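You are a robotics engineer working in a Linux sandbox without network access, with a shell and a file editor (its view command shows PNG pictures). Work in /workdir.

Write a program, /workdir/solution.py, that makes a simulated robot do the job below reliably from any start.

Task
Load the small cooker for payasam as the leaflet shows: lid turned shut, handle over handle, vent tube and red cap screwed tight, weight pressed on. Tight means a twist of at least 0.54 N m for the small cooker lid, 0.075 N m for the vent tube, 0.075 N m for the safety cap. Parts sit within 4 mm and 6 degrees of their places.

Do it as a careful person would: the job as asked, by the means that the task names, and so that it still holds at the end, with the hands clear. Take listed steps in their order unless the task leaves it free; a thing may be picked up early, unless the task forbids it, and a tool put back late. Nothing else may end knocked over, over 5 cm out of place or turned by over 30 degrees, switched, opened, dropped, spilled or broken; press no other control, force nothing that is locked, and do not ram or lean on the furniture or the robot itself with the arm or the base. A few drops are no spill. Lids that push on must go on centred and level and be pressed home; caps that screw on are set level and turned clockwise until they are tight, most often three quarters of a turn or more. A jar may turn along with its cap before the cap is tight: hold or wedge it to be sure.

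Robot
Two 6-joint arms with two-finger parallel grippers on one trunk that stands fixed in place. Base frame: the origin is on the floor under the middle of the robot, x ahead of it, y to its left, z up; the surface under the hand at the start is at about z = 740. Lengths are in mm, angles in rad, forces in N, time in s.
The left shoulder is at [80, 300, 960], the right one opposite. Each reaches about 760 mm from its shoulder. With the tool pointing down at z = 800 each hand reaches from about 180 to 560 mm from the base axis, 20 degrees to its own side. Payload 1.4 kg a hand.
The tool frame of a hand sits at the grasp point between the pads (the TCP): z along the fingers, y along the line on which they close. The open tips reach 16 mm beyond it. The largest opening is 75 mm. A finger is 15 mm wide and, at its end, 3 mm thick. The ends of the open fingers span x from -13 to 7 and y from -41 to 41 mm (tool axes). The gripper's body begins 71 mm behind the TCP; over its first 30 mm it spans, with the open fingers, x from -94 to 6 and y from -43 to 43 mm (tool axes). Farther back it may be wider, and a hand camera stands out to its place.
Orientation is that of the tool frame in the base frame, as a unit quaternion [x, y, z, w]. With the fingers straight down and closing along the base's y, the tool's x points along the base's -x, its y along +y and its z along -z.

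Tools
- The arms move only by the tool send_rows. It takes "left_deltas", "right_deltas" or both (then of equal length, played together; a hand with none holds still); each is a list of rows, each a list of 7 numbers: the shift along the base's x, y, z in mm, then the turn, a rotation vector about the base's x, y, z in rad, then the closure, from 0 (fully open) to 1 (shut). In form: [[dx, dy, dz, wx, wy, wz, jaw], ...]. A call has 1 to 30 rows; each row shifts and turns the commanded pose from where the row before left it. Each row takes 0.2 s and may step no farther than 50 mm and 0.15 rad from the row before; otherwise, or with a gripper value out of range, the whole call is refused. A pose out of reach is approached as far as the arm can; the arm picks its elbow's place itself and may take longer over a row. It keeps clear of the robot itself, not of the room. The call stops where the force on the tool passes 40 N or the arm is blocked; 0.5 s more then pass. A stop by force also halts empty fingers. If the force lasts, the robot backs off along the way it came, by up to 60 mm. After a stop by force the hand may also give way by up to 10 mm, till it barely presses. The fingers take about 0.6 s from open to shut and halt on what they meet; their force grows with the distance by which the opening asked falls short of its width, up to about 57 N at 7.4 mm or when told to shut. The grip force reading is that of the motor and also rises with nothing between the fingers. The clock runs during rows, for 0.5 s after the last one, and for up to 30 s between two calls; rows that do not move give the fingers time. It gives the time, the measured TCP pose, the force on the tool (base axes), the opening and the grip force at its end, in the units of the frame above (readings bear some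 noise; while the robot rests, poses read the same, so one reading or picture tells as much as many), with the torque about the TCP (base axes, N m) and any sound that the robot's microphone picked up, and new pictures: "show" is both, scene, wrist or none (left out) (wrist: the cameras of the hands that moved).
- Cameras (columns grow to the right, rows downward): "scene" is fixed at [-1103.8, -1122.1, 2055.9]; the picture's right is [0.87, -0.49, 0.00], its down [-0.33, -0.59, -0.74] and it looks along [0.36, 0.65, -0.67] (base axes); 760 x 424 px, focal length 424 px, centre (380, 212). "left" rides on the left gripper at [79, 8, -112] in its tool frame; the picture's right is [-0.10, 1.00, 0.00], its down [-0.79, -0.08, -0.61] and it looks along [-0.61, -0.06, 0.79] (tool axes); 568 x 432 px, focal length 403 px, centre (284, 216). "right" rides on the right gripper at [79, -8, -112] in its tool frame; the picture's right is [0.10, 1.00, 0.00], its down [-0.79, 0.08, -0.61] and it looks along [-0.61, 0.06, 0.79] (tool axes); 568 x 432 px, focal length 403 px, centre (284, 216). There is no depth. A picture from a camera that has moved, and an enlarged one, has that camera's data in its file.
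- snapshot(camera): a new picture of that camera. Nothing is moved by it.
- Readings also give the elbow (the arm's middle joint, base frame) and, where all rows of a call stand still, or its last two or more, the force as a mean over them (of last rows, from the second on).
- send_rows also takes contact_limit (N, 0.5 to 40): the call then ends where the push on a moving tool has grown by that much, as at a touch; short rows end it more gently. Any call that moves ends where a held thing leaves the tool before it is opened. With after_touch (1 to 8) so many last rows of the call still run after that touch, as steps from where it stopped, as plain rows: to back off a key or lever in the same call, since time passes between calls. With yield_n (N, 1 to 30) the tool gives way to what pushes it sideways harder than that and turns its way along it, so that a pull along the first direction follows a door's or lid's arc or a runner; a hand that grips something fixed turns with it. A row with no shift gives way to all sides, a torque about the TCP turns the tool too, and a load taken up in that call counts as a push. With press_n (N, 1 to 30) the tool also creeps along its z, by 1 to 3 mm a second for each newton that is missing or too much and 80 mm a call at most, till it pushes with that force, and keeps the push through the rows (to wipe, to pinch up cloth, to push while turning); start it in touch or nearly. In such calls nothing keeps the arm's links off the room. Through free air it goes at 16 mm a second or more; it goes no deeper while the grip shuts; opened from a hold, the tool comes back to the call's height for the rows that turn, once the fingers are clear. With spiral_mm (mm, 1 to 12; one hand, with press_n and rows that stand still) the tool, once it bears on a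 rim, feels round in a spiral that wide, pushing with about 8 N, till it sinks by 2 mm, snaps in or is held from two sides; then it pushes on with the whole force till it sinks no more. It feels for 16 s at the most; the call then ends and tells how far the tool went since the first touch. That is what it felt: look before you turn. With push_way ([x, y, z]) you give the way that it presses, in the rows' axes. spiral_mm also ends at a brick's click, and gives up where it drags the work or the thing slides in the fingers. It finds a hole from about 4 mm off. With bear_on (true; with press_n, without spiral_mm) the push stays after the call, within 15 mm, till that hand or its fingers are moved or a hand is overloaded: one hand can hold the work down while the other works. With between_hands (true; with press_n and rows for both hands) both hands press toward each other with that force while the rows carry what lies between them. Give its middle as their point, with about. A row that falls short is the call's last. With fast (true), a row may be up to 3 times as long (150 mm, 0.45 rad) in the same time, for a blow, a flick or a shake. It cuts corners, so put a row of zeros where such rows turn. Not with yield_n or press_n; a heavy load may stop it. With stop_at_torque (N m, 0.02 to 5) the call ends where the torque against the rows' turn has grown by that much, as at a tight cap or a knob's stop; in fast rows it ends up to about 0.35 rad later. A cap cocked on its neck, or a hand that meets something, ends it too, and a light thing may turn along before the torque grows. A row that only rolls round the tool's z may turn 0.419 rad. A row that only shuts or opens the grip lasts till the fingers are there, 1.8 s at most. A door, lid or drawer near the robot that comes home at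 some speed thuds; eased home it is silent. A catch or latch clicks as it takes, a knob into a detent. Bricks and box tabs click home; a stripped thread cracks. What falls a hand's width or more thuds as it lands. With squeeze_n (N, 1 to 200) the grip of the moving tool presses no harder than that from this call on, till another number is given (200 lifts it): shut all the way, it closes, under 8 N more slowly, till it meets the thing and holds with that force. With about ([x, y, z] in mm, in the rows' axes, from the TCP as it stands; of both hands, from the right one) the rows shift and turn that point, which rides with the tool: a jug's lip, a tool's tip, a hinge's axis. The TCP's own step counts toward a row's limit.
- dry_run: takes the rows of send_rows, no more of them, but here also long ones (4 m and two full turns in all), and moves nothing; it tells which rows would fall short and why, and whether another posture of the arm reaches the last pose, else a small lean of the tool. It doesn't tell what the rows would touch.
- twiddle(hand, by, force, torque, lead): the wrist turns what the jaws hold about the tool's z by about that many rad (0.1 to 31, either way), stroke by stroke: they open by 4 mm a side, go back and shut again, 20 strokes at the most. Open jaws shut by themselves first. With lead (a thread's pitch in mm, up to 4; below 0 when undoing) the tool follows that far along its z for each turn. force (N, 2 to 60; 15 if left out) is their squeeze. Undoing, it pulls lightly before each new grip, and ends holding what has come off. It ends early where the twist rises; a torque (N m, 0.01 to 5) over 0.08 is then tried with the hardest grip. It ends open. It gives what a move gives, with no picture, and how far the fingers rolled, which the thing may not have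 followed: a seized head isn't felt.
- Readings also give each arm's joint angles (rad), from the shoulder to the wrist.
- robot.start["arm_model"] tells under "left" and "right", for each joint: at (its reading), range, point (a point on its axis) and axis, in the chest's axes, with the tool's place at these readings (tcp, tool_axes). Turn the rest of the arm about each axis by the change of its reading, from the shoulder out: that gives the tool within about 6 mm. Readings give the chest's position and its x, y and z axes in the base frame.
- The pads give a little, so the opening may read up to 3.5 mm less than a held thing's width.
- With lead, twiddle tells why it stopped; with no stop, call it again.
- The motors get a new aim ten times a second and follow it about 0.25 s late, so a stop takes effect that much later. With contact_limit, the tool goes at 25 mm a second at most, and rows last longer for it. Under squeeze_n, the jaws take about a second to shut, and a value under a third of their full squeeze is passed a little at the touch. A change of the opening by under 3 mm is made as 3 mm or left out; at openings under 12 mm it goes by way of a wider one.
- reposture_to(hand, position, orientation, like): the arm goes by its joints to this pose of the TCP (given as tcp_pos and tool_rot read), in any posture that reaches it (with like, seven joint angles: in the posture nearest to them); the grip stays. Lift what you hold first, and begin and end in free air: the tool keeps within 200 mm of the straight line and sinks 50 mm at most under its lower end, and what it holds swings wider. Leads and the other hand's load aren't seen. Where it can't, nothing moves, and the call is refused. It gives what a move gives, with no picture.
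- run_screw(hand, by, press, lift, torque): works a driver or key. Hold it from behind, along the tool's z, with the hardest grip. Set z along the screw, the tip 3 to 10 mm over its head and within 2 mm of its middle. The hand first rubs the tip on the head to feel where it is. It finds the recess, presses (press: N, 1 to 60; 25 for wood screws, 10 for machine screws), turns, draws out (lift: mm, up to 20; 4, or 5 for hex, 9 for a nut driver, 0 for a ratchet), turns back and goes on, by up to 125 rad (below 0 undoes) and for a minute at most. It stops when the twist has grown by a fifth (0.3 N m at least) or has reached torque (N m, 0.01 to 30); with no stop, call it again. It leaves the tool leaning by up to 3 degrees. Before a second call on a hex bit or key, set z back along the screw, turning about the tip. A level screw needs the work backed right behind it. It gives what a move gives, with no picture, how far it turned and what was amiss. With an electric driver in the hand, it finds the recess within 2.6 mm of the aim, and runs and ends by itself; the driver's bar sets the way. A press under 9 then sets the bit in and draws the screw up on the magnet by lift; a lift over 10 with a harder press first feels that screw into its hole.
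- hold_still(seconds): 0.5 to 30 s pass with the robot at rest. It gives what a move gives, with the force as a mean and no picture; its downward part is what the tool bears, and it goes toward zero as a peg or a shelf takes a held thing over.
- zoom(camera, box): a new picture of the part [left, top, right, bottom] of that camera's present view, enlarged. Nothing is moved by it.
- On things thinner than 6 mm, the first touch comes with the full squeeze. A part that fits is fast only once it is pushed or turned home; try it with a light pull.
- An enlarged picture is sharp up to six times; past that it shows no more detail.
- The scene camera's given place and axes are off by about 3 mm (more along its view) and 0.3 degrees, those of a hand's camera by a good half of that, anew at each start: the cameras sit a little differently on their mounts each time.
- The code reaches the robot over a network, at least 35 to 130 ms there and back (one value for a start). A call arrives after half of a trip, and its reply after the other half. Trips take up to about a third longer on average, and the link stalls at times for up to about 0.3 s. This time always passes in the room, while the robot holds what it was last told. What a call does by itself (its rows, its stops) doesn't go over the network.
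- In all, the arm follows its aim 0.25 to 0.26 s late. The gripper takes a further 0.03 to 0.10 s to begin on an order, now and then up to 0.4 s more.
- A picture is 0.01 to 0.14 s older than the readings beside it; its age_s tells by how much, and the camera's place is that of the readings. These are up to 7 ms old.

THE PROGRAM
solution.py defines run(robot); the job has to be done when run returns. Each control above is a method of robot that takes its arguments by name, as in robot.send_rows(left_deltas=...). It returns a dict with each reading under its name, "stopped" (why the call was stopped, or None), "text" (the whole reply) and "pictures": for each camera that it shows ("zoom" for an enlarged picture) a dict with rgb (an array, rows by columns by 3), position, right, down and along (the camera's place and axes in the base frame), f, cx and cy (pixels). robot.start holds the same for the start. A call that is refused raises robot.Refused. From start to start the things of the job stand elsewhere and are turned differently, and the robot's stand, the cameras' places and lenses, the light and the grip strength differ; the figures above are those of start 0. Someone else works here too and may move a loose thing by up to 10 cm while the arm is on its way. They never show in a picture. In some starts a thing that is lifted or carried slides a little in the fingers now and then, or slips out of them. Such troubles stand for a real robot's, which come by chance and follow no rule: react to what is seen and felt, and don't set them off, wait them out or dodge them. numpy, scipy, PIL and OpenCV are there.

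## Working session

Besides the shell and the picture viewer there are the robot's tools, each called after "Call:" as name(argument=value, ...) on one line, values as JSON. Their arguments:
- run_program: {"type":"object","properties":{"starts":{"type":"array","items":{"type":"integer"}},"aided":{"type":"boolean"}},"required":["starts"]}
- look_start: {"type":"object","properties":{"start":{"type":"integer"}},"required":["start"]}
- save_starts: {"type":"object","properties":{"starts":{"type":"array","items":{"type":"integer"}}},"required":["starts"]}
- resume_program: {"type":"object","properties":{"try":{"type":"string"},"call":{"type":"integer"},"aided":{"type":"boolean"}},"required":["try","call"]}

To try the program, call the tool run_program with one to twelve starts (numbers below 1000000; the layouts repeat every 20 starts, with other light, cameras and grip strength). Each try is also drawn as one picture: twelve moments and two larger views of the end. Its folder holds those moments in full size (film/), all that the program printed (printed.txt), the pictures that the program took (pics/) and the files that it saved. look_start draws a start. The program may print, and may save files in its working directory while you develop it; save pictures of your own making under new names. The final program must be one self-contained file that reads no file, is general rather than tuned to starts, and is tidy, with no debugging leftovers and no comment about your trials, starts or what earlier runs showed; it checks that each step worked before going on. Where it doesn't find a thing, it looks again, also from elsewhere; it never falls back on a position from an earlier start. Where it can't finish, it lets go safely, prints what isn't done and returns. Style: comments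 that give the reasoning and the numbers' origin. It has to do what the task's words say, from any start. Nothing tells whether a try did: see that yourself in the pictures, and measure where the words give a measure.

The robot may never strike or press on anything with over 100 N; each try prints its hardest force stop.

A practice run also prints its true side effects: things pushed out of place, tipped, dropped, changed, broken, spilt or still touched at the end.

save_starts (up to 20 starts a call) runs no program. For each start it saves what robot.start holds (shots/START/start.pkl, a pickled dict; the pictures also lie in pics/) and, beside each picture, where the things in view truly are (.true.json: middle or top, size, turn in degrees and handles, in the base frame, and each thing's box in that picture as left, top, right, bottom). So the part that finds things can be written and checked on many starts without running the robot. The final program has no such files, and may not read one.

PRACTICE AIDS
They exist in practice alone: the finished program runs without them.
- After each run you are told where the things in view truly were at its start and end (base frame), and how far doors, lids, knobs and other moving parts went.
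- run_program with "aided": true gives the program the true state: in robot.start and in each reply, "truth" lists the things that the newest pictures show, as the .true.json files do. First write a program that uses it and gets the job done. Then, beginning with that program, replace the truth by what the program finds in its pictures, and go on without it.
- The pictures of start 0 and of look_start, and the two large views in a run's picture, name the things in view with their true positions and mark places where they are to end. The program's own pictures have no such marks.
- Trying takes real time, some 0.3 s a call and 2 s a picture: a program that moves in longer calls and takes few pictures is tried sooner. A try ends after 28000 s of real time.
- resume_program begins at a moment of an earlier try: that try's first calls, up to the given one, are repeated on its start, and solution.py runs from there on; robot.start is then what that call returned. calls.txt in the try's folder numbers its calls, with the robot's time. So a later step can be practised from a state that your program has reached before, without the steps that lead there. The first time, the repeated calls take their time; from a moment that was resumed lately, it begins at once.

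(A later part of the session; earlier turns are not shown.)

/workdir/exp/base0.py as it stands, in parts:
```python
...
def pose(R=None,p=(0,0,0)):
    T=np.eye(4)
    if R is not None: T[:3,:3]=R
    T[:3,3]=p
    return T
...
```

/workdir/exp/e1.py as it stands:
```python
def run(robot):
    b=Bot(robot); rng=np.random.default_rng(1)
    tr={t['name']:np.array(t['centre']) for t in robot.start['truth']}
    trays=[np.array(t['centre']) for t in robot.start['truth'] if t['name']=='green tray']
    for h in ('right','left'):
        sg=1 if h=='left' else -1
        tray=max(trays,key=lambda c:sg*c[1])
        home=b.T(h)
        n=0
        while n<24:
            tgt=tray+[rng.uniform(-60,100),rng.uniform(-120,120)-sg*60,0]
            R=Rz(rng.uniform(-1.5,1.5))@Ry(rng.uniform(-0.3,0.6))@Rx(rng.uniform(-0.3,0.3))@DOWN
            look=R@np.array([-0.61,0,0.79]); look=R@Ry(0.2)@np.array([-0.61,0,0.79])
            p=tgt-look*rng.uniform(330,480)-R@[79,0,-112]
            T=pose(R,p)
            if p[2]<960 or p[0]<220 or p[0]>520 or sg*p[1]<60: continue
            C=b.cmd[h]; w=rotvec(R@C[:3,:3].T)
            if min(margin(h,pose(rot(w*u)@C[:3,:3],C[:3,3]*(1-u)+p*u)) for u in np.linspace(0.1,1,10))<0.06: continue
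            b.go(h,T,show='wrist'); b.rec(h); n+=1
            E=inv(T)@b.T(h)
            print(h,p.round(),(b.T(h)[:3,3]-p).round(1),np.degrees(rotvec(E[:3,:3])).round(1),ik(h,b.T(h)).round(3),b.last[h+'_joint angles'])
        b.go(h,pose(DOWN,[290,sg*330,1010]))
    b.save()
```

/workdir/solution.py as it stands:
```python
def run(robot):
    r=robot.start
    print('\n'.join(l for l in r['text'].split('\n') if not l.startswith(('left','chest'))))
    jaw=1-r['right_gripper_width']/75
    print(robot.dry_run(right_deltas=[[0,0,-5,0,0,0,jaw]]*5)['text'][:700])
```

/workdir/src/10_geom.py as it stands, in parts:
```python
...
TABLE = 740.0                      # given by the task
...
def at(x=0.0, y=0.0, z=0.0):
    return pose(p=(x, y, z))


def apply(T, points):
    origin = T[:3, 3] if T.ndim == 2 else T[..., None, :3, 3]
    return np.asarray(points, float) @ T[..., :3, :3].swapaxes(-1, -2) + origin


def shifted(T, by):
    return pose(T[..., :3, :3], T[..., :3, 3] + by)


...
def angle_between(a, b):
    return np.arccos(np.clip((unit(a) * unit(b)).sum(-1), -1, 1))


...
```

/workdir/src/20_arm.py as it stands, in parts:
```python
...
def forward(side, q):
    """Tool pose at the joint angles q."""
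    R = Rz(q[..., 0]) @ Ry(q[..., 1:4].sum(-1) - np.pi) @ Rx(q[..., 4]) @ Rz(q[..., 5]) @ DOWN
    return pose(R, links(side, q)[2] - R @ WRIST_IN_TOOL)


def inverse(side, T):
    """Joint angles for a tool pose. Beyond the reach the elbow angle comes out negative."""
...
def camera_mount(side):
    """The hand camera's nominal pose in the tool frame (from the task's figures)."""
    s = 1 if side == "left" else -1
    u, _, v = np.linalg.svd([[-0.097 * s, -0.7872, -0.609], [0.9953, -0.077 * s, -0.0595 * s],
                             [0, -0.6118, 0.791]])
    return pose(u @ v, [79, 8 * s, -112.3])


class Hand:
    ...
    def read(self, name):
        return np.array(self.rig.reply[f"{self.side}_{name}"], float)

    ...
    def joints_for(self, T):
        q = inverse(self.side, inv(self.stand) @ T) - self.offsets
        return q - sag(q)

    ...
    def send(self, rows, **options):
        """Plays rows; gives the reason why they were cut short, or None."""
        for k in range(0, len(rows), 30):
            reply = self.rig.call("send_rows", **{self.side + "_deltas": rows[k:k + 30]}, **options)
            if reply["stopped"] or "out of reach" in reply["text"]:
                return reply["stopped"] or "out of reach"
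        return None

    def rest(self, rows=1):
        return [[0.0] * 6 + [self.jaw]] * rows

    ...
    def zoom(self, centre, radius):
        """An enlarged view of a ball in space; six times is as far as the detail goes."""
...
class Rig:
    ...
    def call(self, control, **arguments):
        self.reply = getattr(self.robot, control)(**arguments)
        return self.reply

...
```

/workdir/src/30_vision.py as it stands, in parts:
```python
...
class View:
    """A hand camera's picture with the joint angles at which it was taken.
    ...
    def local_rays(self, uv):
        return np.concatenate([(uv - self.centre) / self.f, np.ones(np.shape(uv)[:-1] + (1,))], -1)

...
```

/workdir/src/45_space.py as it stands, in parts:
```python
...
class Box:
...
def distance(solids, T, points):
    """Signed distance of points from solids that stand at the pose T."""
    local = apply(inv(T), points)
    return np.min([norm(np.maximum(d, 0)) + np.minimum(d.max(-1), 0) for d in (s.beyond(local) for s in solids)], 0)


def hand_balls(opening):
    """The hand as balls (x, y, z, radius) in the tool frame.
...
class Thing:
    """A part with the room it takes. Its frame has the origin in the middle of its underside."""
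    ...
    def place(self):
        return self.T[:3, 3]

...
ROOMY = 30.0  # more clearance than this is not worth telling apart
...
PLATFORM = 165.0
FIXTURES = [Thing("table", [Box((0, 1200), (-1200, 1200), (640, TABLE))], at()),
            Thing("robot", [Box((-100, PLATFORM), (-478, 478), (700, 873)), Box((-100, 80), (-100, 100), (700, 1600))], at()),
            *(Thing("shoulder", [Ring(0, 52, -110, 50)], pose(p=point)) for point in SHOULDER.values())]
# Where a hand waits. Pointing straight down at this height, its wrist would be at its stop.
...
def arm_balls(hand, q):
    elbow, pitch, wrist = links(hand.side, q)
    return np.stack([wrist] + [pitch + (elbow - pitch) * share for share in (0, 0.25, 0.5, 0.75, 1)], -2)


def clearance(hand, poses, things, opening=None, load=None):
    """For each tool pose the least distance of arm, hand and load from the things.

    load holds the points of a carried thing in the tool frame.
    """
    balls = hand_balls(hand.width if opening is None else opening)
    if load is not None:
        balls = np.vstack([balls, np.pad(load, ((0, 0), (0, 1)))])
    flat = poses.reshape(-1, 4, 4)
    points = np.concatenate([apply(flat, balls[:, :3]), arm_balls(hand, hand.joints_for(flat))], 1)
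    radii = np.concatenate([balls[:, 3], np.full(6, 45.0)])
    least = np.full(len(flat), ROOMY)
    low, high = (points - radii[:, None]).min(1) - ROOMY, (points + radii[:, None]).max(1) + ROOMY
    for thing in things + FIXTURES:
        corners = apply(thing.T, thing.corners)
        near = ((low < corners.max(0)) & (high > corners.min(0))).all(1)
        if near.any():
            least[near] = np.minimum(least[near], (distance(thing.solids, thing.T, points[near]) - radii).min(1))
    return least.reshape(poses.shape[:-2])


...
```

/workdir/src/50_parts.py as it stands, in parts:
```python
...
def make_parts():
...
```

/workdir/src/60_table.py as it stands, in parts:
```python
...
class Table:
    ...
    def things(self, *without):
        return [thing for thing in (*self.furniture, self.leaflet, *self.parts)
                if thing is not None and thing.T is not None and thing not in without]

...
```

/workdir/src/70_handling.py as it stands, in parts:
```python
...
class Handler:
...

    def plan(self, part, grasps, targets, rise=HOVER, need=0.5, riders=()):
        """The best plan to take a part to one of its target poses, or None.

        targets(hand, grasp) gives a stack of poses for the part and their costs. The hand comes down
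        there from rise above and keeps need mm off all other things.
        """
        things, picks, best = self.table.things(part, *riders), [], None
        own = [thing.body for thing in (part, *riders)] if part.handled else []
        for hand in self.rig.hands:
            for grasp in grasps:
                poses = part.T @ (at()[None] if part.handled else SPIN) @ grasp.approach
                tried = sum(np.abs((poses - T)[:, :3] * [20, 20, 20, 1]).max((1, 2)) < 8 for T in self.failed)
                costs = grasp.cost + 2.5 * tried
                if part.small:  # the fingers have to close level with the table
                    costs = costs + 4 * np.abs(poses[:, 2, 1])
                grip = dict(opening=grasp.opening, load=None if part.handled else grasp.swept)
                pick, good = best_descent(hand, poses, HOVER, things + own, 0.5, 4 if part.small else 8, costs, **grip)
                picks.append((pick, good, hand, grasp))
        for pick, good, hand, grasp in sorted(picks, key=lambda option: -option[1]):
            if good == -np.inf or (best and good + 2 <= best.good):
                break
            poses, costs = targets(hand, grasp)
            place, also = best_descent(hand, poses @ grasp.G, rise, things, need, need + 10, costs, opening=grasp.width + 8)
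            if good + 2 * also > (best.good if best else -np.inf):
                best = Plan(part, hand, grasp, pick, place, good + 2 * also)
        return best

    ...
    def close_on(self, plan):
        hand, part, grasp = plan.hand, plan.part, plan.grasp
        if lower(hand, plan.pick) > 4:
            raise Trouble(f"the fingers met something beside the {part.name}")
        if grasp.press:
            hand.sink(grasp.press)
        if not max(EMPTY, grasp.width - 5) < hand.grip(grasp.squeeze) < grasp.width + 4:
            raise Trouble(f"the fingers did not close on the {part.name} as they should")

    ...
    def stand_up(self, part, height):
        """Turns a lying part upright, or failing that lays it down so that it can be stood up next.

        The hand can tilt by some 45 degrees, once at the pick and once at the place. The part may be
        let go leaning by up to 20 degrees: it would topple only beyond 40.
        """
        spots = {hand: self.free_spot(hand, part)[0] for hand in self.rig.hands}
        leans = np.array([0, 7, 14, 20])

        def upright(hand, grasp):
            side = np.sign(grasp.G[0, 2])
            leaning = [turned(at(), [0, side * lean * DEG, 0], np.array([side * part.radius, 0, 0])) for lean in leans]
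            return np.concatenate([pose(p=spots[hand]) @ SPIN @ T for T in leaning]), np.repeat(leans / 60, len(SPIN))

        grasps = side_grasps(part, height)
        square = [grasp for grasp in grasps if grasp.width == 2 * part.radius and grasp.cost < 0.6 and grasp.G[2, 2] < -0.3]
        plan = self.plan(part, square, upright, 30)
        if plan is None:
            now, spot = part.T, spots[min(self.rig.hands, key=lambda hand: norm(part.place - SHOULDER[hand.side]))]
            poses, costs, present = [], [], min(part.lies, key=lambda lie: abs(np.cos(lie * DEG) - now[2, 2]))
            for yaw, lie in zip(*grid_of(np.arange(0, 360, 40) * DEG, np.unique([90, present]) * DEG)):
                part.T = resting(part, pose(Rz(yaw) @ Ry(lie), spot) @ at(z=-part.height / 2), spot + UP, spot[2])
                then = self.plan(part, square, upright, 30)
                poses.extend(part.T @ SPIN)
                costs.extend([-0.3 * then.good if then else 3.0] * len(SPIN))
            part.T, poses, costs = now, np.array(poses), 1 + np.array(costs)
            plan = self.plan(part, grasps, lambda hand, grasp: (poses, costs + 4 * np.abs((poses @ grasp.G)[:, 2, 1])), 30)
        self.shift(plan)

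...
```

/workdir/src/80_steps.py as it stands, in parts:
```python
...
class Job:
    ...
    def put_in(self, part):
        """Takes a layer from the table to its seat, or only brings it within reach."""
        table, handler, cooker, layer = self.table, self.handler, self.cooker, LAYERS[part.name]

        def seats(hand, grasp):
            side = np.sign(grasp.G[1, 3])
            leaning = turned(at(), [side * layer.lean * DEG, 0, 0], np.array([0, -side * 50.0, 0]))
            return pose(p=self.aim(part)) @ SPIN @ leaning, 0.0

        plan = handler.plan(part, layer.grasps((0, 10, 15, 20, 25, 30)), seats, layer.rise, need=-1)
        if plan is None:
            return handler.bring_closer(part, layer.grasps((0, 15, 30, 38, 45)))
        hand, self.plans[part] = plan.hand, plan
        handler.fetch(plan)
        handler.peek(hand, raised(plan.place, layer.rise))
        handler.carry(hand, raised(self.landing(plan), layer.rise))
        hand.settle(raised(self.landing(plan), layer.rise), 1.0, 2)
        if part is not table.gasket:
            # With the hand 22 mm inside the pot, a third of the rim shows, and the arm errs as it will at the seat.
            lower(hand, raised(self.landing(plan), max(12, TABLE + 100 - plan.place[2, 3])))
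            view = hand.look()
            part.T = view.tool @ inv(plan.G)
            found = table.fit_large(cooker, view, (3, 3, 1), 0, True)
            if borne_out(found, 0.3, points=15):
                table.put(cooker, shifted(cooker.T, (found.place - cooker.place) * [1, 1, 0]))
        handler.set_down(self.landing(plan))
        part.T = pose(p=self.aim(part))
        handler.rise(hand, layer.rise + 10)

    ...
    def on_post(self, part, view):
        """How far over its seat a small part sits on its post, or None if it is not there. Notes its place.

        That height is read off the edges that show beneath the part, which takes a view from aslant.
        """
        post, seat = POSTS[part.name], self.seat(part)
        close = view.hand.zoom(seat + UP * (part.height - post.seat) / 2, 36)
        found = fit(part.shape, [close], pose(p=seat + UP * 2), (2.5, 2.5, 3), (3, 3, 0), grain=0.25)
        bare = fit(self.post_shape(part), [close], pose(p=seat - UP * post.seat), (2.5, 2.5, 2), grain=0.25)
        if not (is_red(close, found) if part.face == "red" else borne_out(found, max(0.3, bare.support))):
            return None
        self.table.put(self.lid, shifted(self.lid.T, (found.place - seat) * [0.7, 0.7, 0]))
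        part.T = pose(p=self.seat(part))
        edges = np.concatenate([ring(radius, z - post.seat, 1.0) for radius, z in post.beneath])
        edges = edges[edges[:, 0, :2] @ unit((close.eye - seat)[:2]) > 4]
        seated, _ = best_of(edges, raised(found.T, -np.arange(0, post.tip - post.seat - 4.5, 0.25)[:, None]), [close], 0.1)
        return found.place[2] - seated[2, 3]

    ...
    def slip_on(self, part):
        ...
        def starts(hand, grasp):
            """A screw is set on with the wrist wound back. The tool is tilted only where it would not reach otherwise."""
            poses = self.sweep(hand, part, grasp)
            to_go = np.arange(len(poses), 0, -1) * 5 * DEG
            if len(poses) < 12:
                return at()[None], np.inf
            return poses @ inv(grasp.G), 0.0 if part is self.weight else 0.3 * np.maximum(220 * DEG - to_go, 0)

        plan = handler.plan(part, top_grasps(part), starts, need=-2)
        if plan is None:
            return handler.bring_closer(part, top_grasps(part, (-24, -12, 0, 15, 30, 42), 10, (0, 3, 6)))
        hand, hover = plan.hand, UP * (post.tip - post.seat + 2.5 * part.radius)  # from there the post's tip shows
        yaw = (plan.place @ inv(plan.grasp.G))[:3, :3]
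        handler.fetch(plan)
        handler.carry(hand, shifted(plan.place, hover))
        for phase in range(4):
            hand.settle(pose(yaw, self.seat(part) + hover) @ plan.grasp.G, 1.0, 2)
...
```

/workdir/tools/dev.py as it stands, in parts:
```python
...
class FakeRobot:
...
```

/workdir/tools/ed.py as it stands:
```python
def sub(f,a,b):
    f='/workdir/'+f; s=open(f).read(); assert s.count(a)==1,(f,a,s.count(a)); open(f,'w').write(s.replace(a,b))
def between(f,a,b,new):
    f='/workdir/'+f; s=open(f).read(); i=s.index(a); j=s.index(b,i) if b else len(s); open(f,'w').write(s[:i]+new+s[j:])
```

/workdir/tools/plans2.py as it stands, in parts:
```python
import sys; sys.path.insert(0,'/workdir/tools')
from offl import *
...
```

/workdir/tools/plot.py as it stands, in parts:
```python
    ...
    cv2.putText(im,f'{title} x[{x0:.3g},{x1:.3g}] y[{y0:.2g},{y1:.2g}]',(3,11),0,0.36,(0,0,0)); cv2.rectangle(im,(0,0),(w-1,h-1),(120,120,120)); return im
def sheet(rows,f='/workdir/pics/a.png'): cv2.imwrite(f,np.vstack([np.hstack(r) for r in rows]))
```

```bash
cd /workdir && cat > exp/selfc.py <<'EOF'
def run(robot):
    rig=Rig(robot); h=rig.right; h.jaw=0.4
    h.send([[15,0,5,0,0,0,h.jaw]]*4+h.rest(2))
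    for y in (-350,-180,-460):
      for tilt in (0,20,35,48):
        out=[]
        for yaw in (-70,-45,-20,0,20,45,70):
            Rm=Rz(yaw*DEG)@Ry(-tilt*DEG)@DOWN
            B=hand_balls(45); lo=((B[:,:3]@Rm.T)[:,0]-B[:,3])[(B[:,:3]@Rm.T)[:,2]-B[:,3]<108].min()
            T=pose(Rm,(165-lo+30,y,765))
            rows=[[*np.concatenate(gap(h.read_pose,T)).tolist(),h.jaw]]+[[-2,0,0,0,0,0,h.jaw]]*29
            text=robot.dry_run(right_deltas=rows)['text']
            import re
            m=re.search(r'row (\d+)',text)
            if not m: out.append('   ok'); continue
            k=int(m[1]); S=shifted(T,np.array([-2.0*(k-1),0,0]))
            P=np.vstack([apply(S,B[:,:3]),arm_balls(h,inverse('right',S))]); r=np.r_[B[:,3],[45]*6]
            d=min((distance(f.solids,f.T,P)-r).min() for f in FIXTURES[1:])
            out.append(f"{d:4.0f}{'b' if 'body' in text else 'j'}")
        print(y,tilt,*out)
EOF
cat src/*.py exp/selfc.py > solution.py
```

```text
(no output)
```

Call:
resume_program(try="082_start279", call=902, aided=true)

```text
start 279: the program ran to its end; ended at 1862 s after 85 calls; force stops 0; side effects: none; picture: runs/084_start279/film.png
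truly, at the start (base frame, mm): small cooker middle [448.0, -32.0, 801.0], turned -180.0 degrees; cooker grid middle [503.0, 153.0, 753.0], turned 88.0 degrees; dal pan middle [357.0, -211.0, 762.0], turned 90.0 degrees; jaggery pan middle [507.0, -211.0, 762.0], turned 90.0 degrees; pan cover middle [343.0, 160.0, 757.0], turned 88.0 degrees; rubber gasket middle [431.0, -451.0, 749.0], turned 90.0 degrees; small cooker lid middle [431.0, 353.0, 769.0], turned -92.0 degrees; vent tube middle [609.0, -227.0, 750.0], turned 25.0 degrees; safety cap middle [447.0, -339.0, 751.0], turned 133.0 degrees; whistle weight middle [316.0, -354.0, 756.0], turned 169.0 degrees; green tray middle [431.0, -351.0, 746.0], turned -90.0 degrees; green tray middle [429.0, 296.0, 746.0], turned -92.0 degrees; yellow tray middle [440.0, -765.0, 757.0], turned -90.0 degrees
truly, at the end (base frame, mm): small cooker middle [329.0, -1.0, 801.0], turned 106.0 degrees; small cooker lid middle [328.0, 4.0, 877.0], turned 105.0 degrees; vent tube middle [341.0, -42.0, 909.0], turned -48.0 degrees; whistle weight middle [316.0, -352.0, 757.0], turned 80.0 degrees; green tray middle [431.0, -351.0, 746.0], turned -90.0 degrees; green tray middle [429.0, 296.0, 746.0], turned -92.0 degrees; yellow dumpling middle [625.0, -295.0, 489.0], turned 179.0 degrees; yellow tray middle [440.0, -765.0, 757.0], turned -90.0 degrees; white dumpling middle [625.0, -225.0, 489.0], turned 148.0 degrees; cooker leaflet middle [758.0, -120.0, 873.0], turned -94.0 degrees
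-350 0  -10b    ok    ok    ok    ok    ok  -10b
-350 20   -8b   -6b  -10b  -12b  -14b    ok  -20b
-350 35   -8b   -8b  -10b  -14b  -16b    ok  -22b
-350 48  -12b  -12b  -14b  -18b  -20b    ok    9j
-180 0  -10b    ok    ok    ok    ok    ok  -10b
-180 20   -8b   -6b  -10b  -12b  -14b  -18b  -20b
-180 35   18j   -8b  -10b  -14b  -16b  -18b  -22b
-180 48   30j  -12b  -14b  -18b  -20b  -20b  -18j
-460 0    ok    ok    ok    ok    ok    ok  -12b
-460 20   -8b   -6b  -10b    ok    ok    ok    2j
-460 35   -8b   -8b  -10b    ok    ok    ok   44j
-460 48  -12b  -12b  -14b    ok    ok    ok   46j
```

```bash
cd /workdir && sed -n 77,81p src/10_geom.py; python3 - <<'EOF'
import sys; sys.path.insert(0,'/workdir/tools')
from ed import *
sub('src/45_space.py','''FIXTURES = [Thing("table", [Box((0, 1200), (-1200, 1200), (640, TABLE))], at()),
            Thing("robot", [Box((-100, PLATFORM), (-478, 478), (700, 873)), Box((-100, 80), (-100, 100), (700, 1600))], at()),
''','''ROBOT = Thing("robot", [Box((-100, PLATFORM), (-478, 478), (700, 873)), Box((-100, 80), (-100, 100), (700, 1600))], at())
FIXTURES = [Thing("table", [Box((0, 1200), (-1200, 1200), (640, TABLE))], at()), ROBOT,
''')
sub('src/45_space.py','''    points = np.concatenate([apply(flat, balls[:, :3]), arm_balls(hand, hand.joints_for(flat))], 1)
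    radii = np.concatenate([balls[:, 3], np.full(6, 45.0)])
    least = np.full(len(flat), ROOMY)
''','''    q = hand.joints_for(flat)
    points = np.concatenate([apply(flat, balls[:, :3]), arm_balls(hand, q)], 1)
    radii = np.concatenate([balls[:, 3], np.full(6, 45.0)])
    # Going by its own readings, the robot lets the camera come no nearer to its body than 22 mm (as dry_run tells).
    least = np.minimum(distance(ROBOT.solids, ROBOT.T, (forward(hand.side, q) @ at(82, 0, -120))[:, :3, 3]) - 25, ROOMY)
''')
sub('src/70_handling.py','need=0.5, riders=()):','need=0.5, riders=(), untried=False):')
sub('src/70_handling.py','''        there from rise above and keeps need mm off all other things.
''','''        there from rise above and keeps need mm off all other things. Picks like those that have failed
        come last; with untried they are left out, for a caller that has another way.
''')
sub('src/70_handling.py','costs = grasp.cost + 2.5 * tried','costs = grasp.cost + np.where(untried and tried, np.inf, 2.5 * tried)')
sub('src/70_handling.py','plan = self.plan(part, square, upright, 30)','plan = self.plan(part, square, upright, 30, untried=True)')
sub('src/70_handling.py','then = self.plan(part, square, upright, 30)','then = self.plan(part, square, upright, 30, untried=True)')
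sub('src/70_handling.py','the fingers met something beside the {part.name}','the fingers did not get down to the {part.name}')
sub('src/80_steps.py','starts, need=-2)','starts, need=-2, untried=True)')
sub('src/80_steps.py','seats, layer.rise, need=-1)','seats, layer.rise, need=-1, untried=True)')
EOF
grep -n "handler.plan\|self.plan(" src/*.py | cut -c1-170; sed -n 218,236p src/80_steps.py; sed -n 261,281p src/80_steps.py
export OMP_NUM_THREADS=1 OPENBLAS_NUM_THREADS=1; python3 tools/plans2.py large $(seq 0 9) > /tmp/large_new.txt & python3 tools/plans2.py large $(seq 10 19) > /tmp/large_new2.txt; wait; cat /tmp/large_new2.txt >> /tmp/large_new.txt; diff /tmp/large_old.txt /tmp/large_new.txt; grep -c . /tmp/large_new.txt
```

```text
def apply(T, points):
    origin = T[:3, 3] if T.ndim == 2 else T[..., None, :3, 3]
    return np.asarray(points, float) @ T[..., :3, :3].swapaxes(-1, -2) + origin


src/70_handling.py:326:        self.shift(self.plan(part, grasps, lambda hand, grasp: targets[hand]))
src/70_handling.py:344:        plan = self.plan(part, square, upright, 30, untried=True)
src/70_handling.py:350:                then = self.plan(part, square, upright, 30, untried=True)
src/70_handling.py:354:            plan = self.plan(part, grasps, lambda hand, grasp: (poses, costs + 4 * np.abs((poses @ grasp.G)[:, 2, 1])), 30)
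src/80_steps.py:107:            plan = handler.plan(cooker, grasps, ends, riders=table.loaded)
src/80_steps.py:139:        plan = handler.plan(part, layer.grasps((0, 10, 15, 20, 25, 30)), seats, layer.rise, need=-1, untried=True)
src/80_steps.py:353:        plan = handler.plan(lid, stud_grasps(), seat, 40)
src/80_steps.py:393:        plan = self.handler.plan(lid, handle_grasps((140, 160), 13), lambda hand, grasp: (self.lid_seat(turn)[None], 0.0))
src/80_steps.py:418:        plan = self.handler.plan(both, grasps, lambda hand, grasp: ((both.T @ leaning)[None], 0.0), 60, riders=riders)
src/80_steps.py:525:        plan = handler.plan(part, top_grasps(part), starts, need=-2, untried=True)
        return shifted(goal, cooker.place - was)

    def take_out(self, plan):
        """Takes a pan that rides on the rim below back to the table, and sees that the pan below still sits right.

        If pushed, it would only drag that one along. So it would if pinched elsewhere than where it was let go,
        since the flat pads swing it round.
        """
        handler, part, home, meant = self.handler, plan.part, plan.pick, plan.place @ inv(plan.grasp.G)
        lying = pose(swing(meant[:3, 2], part.T[:3, 2]) @ meant[:3, :3], part.place)
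        pinch = pose(plan.place[:3, :3], apply(lying, plan.grasp.G[:3, 3]))
        again = Plan(part, plan.hand, plan.grasp, self.dip(plan.hand, part, pinch, 13), home, plan.good)
        handler.close_on(again)
        self.misses.append(unit(part.T[:3, 2] * [1, 1, 0]))
        handler.lift(again, LAYERS[part.name].rise)
        again.pick = home
        handler.let_go()
        self.load(self.layers[self.layers.index(part) - 1])

    def load(self, part):
        """Gets a layer into its place. The longer that takes, the nearer to the task's 4 mm it is let be."""
        lag, way = 4.0 if part.face == "holed" else 1.5, np.zeros(3)
        self.table.unload(part)
        for count in range(9):
            grace = 0.25 * max(count - 1, 0)
            if not self.inspect(part, self.draw_near()):
                self.table.locate(part)
                self.put_in(part)
            elif part.face == "brown" and part in self.plans and self.rides(part):
                self.take_out(self.plans[part])
            elif self.sits_right(part, grace):
                part.T = pose(p=[*part.place[:2], TABLE + LAYERS[part.name].seat])
                return self.table.loaded.append(part)
            else:
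                way, before = (self.aim(part) - part.place) * [1, 1, 0], way
                lag = np.clip(lag + way @ unit(before), 0, 10)  # by as much as the last nudge fell short
                self.nudge(part, way, lag)
        raise Trouble(f"the {part.name} does not come to sit right")

    # ------------------------------------------------------------ the lid
20
```

```bash
cd /workdir && cat tools/callof.py | head; awk '$1>=470 && $1<=660' runs/082_start268/calls.txt | awk '{printf "%s%s ", ($4=="zoom"?"\n"$1"z":""), ($4=="zoom"?"":sprintf("%.1f",$2-p)); p=$2}'
```

```text
# callof.py RUN pic... -> the calls that took those pictures (by aligning short calls with picture numbers)
import sys,glob,os,numpy as np
def mapping(run):
    L=[l.split() for l in open(f'/workdir/runs/{run}/calls.txt')]; t=np.array([0]+[float(l[1]) for l in L]); name=['']+[l[3] for l in L]
    P=sorted((int(os.path.basename(f).split('_')[0]),'zoom' in f) for f in glob.glob(f'/workdir/runs/{run}/pics/*.png') if not os.path.basename(f).startswith('000'))
    N=120; cost=np.zeros(N); back=[]
    for p,z in P:
        best=np.array([min(range(o+1),key=lambda k:cost[k]+0.05*(o-k)**2) for o in range(N)]); back.append(best)
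        own=np.array([9 if not 0<p-o<len(t) or (name[p-o]=='zoom')!=z else 0 if z or 0.6<t[p-o]-t[p-o-1]<1.0 else 1 for o in range(N)])
        cost=cost[best]+0.05*(np.arange(N)-best)**2+own
1025.2 5.8 1.0 
473z 6.0 4.7 0.8 
477z 1.5 1.0 0.8 
481z 1.8 1.4 1.4 2.1 2.0 4.5 1.9 1.6 1.2 1.2 1.0 2.3 1.2 4.8 0.8 
497z 5.2 3.6 0.8 
501z 1.5 1.0 0.9 
505z 1.7 1.5 1.2 2.4 2.1 6.6 2.8 1.1 0.8 
515z 2.3 1.4 1.5 1.0 1.0 1.0 1.6 1.3 6.0 1.5 6.2 1.2 0.8 
529z 2.1 1.1 6.6 4.3 0.8 
535z 3.7 6.7 5.8 0.9 2.0 1.4 1.3 1.4 0.8 
545z 1.3 1.0 2.6 6.0 1.1 6.2 0.8 
553z 1.9 5.7 0.8 2.0 0.8 5.9 0.8 2.8 0.9 2.8 0.8 6.9 1.8 0.8 2.4 0.8 3.5 0.8 5.0 0.9 2.8 1.0 1.8 0.9 3.2 0.8 3.3 0.8 5.6 0.8 2.7 0.8 2.8 0.9 2.8 0.8 3.5 0.8 3.0 5.0 4.4 0.9 
596z 9.6 0.9 5.1 0.8 
601z 4.0 7.3 5.1 0.8 
606z 3.8 6.7 4.6 0.8 
611z 3.6 6.7 2.2 0.8 
616z 9.1 0.8 6.7 0.8 
621z 3.4 1.4 0.9 
625z 3.4 1.4 0.9 
629z 4.7 6.7 1.4 0.8 
634z 1.6 6.0 0.9 
638z 3.4 5.6 0.9 2.0 1.6 1.2 1.4 0.9 
647z 1.2 1.1 1.0 2.6 6.0 1.1 6.2 0.8 
656z 1.3 1.0 1.1 2.4 
```

```bash
cd /workdir && cat > tools/atcalls.py <<'EOF'
# atcalls.py RUN width call... -> pics/a.png
import sys,glob,os,cv2,numpy as np
run,w=sys.argv[1],int(sys.argv[2]); L=[l.split() for l in open(f'/workdir/runs/{run}/calls.txt')]
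zc=[int(l[0]) for l in L if l[3]=='zoom']; num=lambda f:int(os.path.basename(f).split('_')[0])
zp=sorted(glob.glob(f'/workdir/runs/{run}/pics/*zoom.png'),key=num); ims=[]
for c in map(int,sys.argv[3:]):
    f=zp[zc.index(c)]; im=cv2.resize(cv2.imread(f),(w,int(w*.76)),interpolation=cv2.INTER_AREA); cv2.putText(im,f'{c}:{num(f)}',(3,16),0,0.5,(0,255,255),2); ims.append(im)
cols=1400//w
while len(ims)%cols: ims.append(ims[0]*0)
cv2.imwrite('/workdir/pics/a.png',np.vstack([np.hstack(ims[k:k+cols]) for k in range(0,len(ims),cols)]))
EOF
python3 tools/atcalls.py 082_start268 350 515 529 535 545 553 638 647 656
```

```text
(no output)
```

View /workdir/pics/a.png

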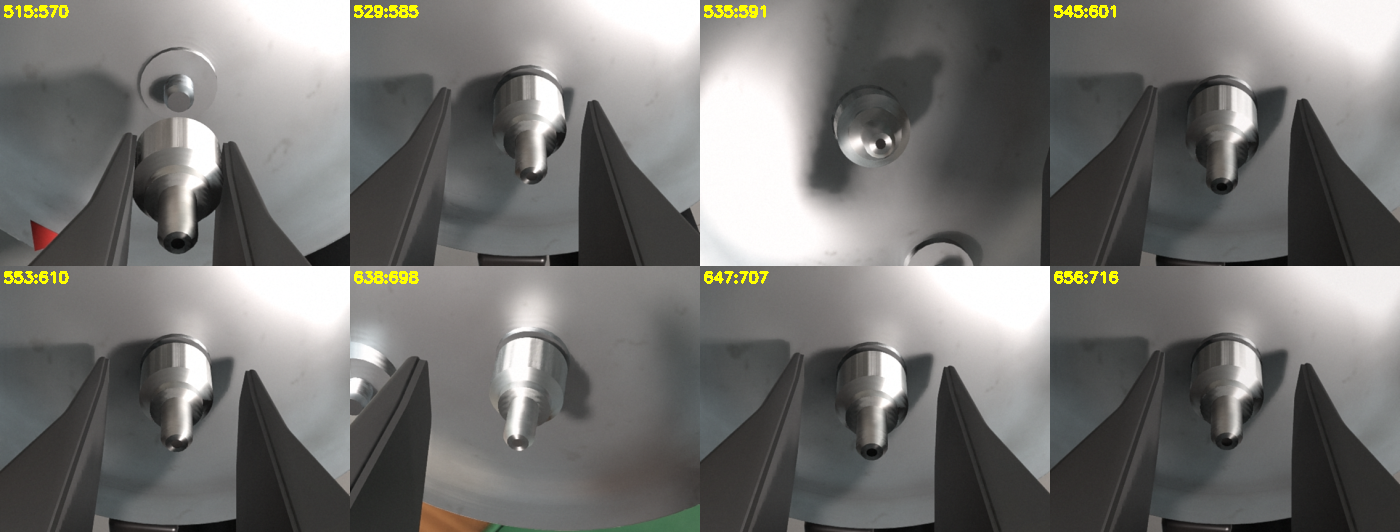

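```bash
cd /workdir && cat > /tmp/e.py <<'EOF'
import re,glob,numpy as np
np.set_printoptions(precision=2,suppress=True,linewidth=200)
D={}
for f in sorted(glob.glob('runs/0[4-9]*/log.txt')):
    L=[l for l in open(f) if l.startswith('#')]
    for i,l in enumerate(L):
        m=re.match(r'# (\d+) on_post (vent tube|weight) (\S+) TRUE\[(.*?)\]',l)
        if not m: continue
        s=[re.search(r' s([\d.]+) n(\d+)',x) for x in L[i-2:i]]
        if not all(s): continue
        p=np.array(m[4].split(),float); on=np.hypot(*p[:2])<6 and p[2]>150
        D.setdefault((m[2],bool(on)),[]).append((float(s[0][1]),int(s[0][2]),float(s[1][1]),int(s[1][2]),m[3]!='None'))
for k,v in D.items():
    v=np.array(v,float); print(k,len(v),'said on',v[:,4].sum())
    for name,x in (('found s',v[:,0]),('found n',v[:,1]),('bare s',v[:,2]),('bare n',v[:,3]),('s diff',v[:,0]-v[:,2]),('n ratio',v[:,1]/(v[:,3]+.1))): print('   ',name,np.percentile(x,[0,2,10,50,90,98,100]))
EOF
python3 /tmp/e.py
```

```text
('vent tube', False) 42 said on 0.0
    found s [0.08 0.08 0.09 0.23 0.34 0.41 0.43]
    found n [ 19.    19.    21.1   62.5   89.8  110.08 115.  ]
    bare s [0.45 0.47 0.5  0.58 0.73 0.75 0.78]
    bare n [ 67.    71.1   76.1   87.   105.9  111.54 114.  ]
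    s diff [-0.65 -0.64 -0.58 -0.37 -0.23 -0.19 -0.16]
    n ratio [0.18 0.19 0.24 0.77 1.02 1.09 1.13]
('vent tube', True) 286 said on 285.0
    found s [0.3  0.55 0.62 0.71 0.77 0.79 0.81]
    found n [ 75.  139.7 157.  176.  194.5 201.  205. ]
    bare s [0.09 0.13 0.21 0.28 0.35 0.41 0.5 ]
    bare n [13.  19.7 31.5 42.5 52.5 61.6 73. ]
    s diff [0.04 0.24 0.31 0.41 0.51 0.57 0.62]
    n ratio [ 1.87  2.88  3.27  4.12  5.33  8.61 13.13]
('weight', False) 51 said on 0.0
    found s [0.02 0.02 0.03 0.12 0.22 0.24 0.25]
    found n [ 4.  5.  7. 23. 42. 45. 46.]
    bare s [0.49 0.51 0.57 0.66 0.71 0.73 0.75]
    bare n [132. 132. 140. 164. 187. 193. 200.]
    s diff [-0.65 -0.64 -0.62 -0.53 -0.38 -0.37 -0.35]
    n ratio [0.03 0.03 0.04 0.14 0.26 0.27 0.28]
('weight', True) 49 said on 49.0
    found s [0.46 0.46 0.47 0.56 0.65 0.73 0.75]
    found n [ 93.    93.    95.   113.   136.4  153.08 155.  ]
    bare s [0.06 0.07 0.1  0.15 0.2  0.22 0.27]
    bare n [16.   18.88 23.8  38.   49.4  53.52 66.  ]
    s diff [0.26 0.27 0.33 0.44 0.49 0.62 0.65]
    n ratio [1.68 1.92 2.33 3.09 4.82 5.86 5.92]
```

```bash
cd /workdir && cat > /tmp/f.py <<'EOF'
import sys; sys.path.insert(0,'/workdir/tools')
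from dev import *
import json
from PIL import Image
def load(n,kind):
    j=json.load(open(f'/workdir/runs/082_start268/pics/{n}_{kind}.json')); j=j.get('camera',j) if isinstance(j.get('camera'),dict) else j
    j['rgb']=np.array(Image.open(f'/workdir/runs/082_start268/pics/{n}_{kind}.png').convert('RGB')); return j
print({k:v for k,v in load(585,'zoom').items() if k!='rgb'})
def view(n):
    z=load(n,'zoom'); w=load(n-1,'right')
    u,_,v=np.linalg.svd(np.array([z['right'],z['down'],z['along']]).T); C=pose(u@v,z['position']); T=C@inv(camera_mount('right'))
    rig=Rig(FakeRobot({'right_tcp_pos':T[:3,3],'right_tool_rot':Rotation.from_matrix(T[:3,:3]).as_quat(),'right_gripper_width':38})); rig.right.whole=w
    return View(rig.right,z)
vent=make_parts()[7]
for n in (585,601,610,707,716):
    v=view(n); ray=v.camera[:3,:3]@v.local_rays(np.array([284,216.])); d=v.f*36/216; c=v.eye+ray*d; seat=c-UP*16
    out=[]
    for sh,le in ((2.5,3),(2.5,7),(4,3),(4,7)):
        f=fit(vent.shape,[v],pose(p=seat+UP*2),(sh,sh,3),(le,le,0),grain=0.25); out.append(f'{f.support:.2f} {(f.place-seat).round(1)} t{angle_between(f.T[:3,2],UP)/DEG:.0f}')
    print(n,*out,sep=' | ')
EOF
python3 /tmp/f.py
```

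```text
{'position': [441.9, -130.8, 1030.8], 'right': [-0.5167, -0.856, 0.0182], 'down': [-0.6795, 0.4229, 0.5996], 'along': [-0.5209, 0.2974, -0.8002], 'f': 856.8, 'cx': 274.4, 'cy': 274.5, 'age_s': 0.05}
585 | 0.33 [-0.  -1.6  3.3] t3 | 0.29 [ 0.2 -1.7  3.9] t4 | 0.36 [-0.1 -1.6  3. ] t2 | 0.64 [ 0.1 -1.7  3. ] t2
601 | 0.64 [-1.4  1.3  3.5] t2 | 0.62 [-1.4  1.3  3.5] t2 | 0.64 [-1.4  1.3  3.5] t2 | 0.20 [-1.   2.   0.5] t27
610 | 0.34 [ 0.  -0.7  3.4] t5 | 0.36 [ 0.1 -0.7  3.6] t5 | 0.65 [ 0.4 -0.8  3.5] t2 | 0.64 [ 0.4 -0.8  3.5] t2
707 | 0.70 [-1.4  1.5  3.2] t2 | 0.70 [-1.5  1.5  3.2] t2 | 0.69 [-1.5  1.5  3.2] t2 | 0.16 [-1.2  2.1  0.4] t27
716 | 0.67 [ 0.7 -1.   2.9] t2 | 0.70 [ 0.7 -1.   2.9] t2 | 0.68 [ 0.6 -1.   2.8] t2 | 0.70 [ 0.7 -1.   2.9] t2
```

```bash
cd /workdir && python3 - <<'EOF'
s=open('/tmp/f.py').read()
s=s[:s.index('for n in (585')].replace("print({k:v","#")+'''
rng=np.random.default_rng(1)
for n in (585,601,610,707,716):
    v=view(n); ray=v.camera[:3,:3]@v.local_rays(np.array([284,216.])); d=v.f*36/216; c=v.eye+ray*d; out=[]
    for k in range(8):
        seat=c-UP*16+rng.normal(0,.7,3)
        f=fit(vent.shape,[v],pose(p=seat+UP*2),(2.5,2.5,3),(3,3,0),grain=0.25)
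        g=fit(vent.shape,[v],pose(p=f.place),(1,1,1),(2,2,0),grain=0.25)
        out.append(f'{f.support:.2f}/{g.support:.2f}')
    print(n,*out)
'''
open('/tmp/f2.py','w').write(s)
EOF
python3 /tmp/f2.py
```

```text
585 0.37/0.66 0.32/0.65 0.34/0.65 0.29/0.62 0.31/0.64 0.29/0.62 0.30/0.62 0.63/0.65
601 0.66/0.66 0.65/0.67 0.65/0.66 0.66/0.67 0.64/0.66 0.65/0.67 0.64/0.66 0.65/0.66
610 0.34/0.66 0.65/0.66 0.39/0.66 0.33/0.66 0.65/0.66 0.65/0.66 0.65/0.66 0.65/0.66
707 0.67/0.69 0.69/0.69 0.69/0.69 0.69/0.70 0.69/0.70 0.68/0.69 0.68/0.69 0.68/0.69
716 0.71/0.69 0.69/0.69 0.70/0.69 0.70/0.69 0.68/0.70 0.69/0.70 0.71/0.69 0.70/0.69
```

```bash
cd /workdir && python3 - <<'EOF'
import sys; sys.path.insert(0,'/workdir/tools')
from ed import *
sub('src/80_steps.py','''        found = fit(part.shape, [close], pose(p=seat + UP * 2), (2.5, 2.5, 3), (3, 3, 0), grain=0.25)
''','''        first = fit(part.shape, [close], pose(p=seat + UP * 2), (2.5, 2.5, 3), (3, 3, 0), grain=0.25)
        # Streaks on the steel can draw that fit askew, so a second one sets out upright from its place.
        found = max(first, fit(part.shape, [close], pose(p=first.place), (1, 1, 1), (2, 2, 0), grain=0.25),
                    key=lambda found: found.support)
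''')
EOF
cat src/*.py > solution.py; cp solution.py final_v5.py; python3 -m py_compile solution.py; python3 tools/stages.py 082_start270 082_start275 082_start264 082_start268 082_start273 082_start277 082_start262 | tail -3
```

```text
082_start273 ------yyybb----rr
082_start277 ----yyybbb-----rrrr-
082_start262 -----yyybb----rrrrrrrr
```

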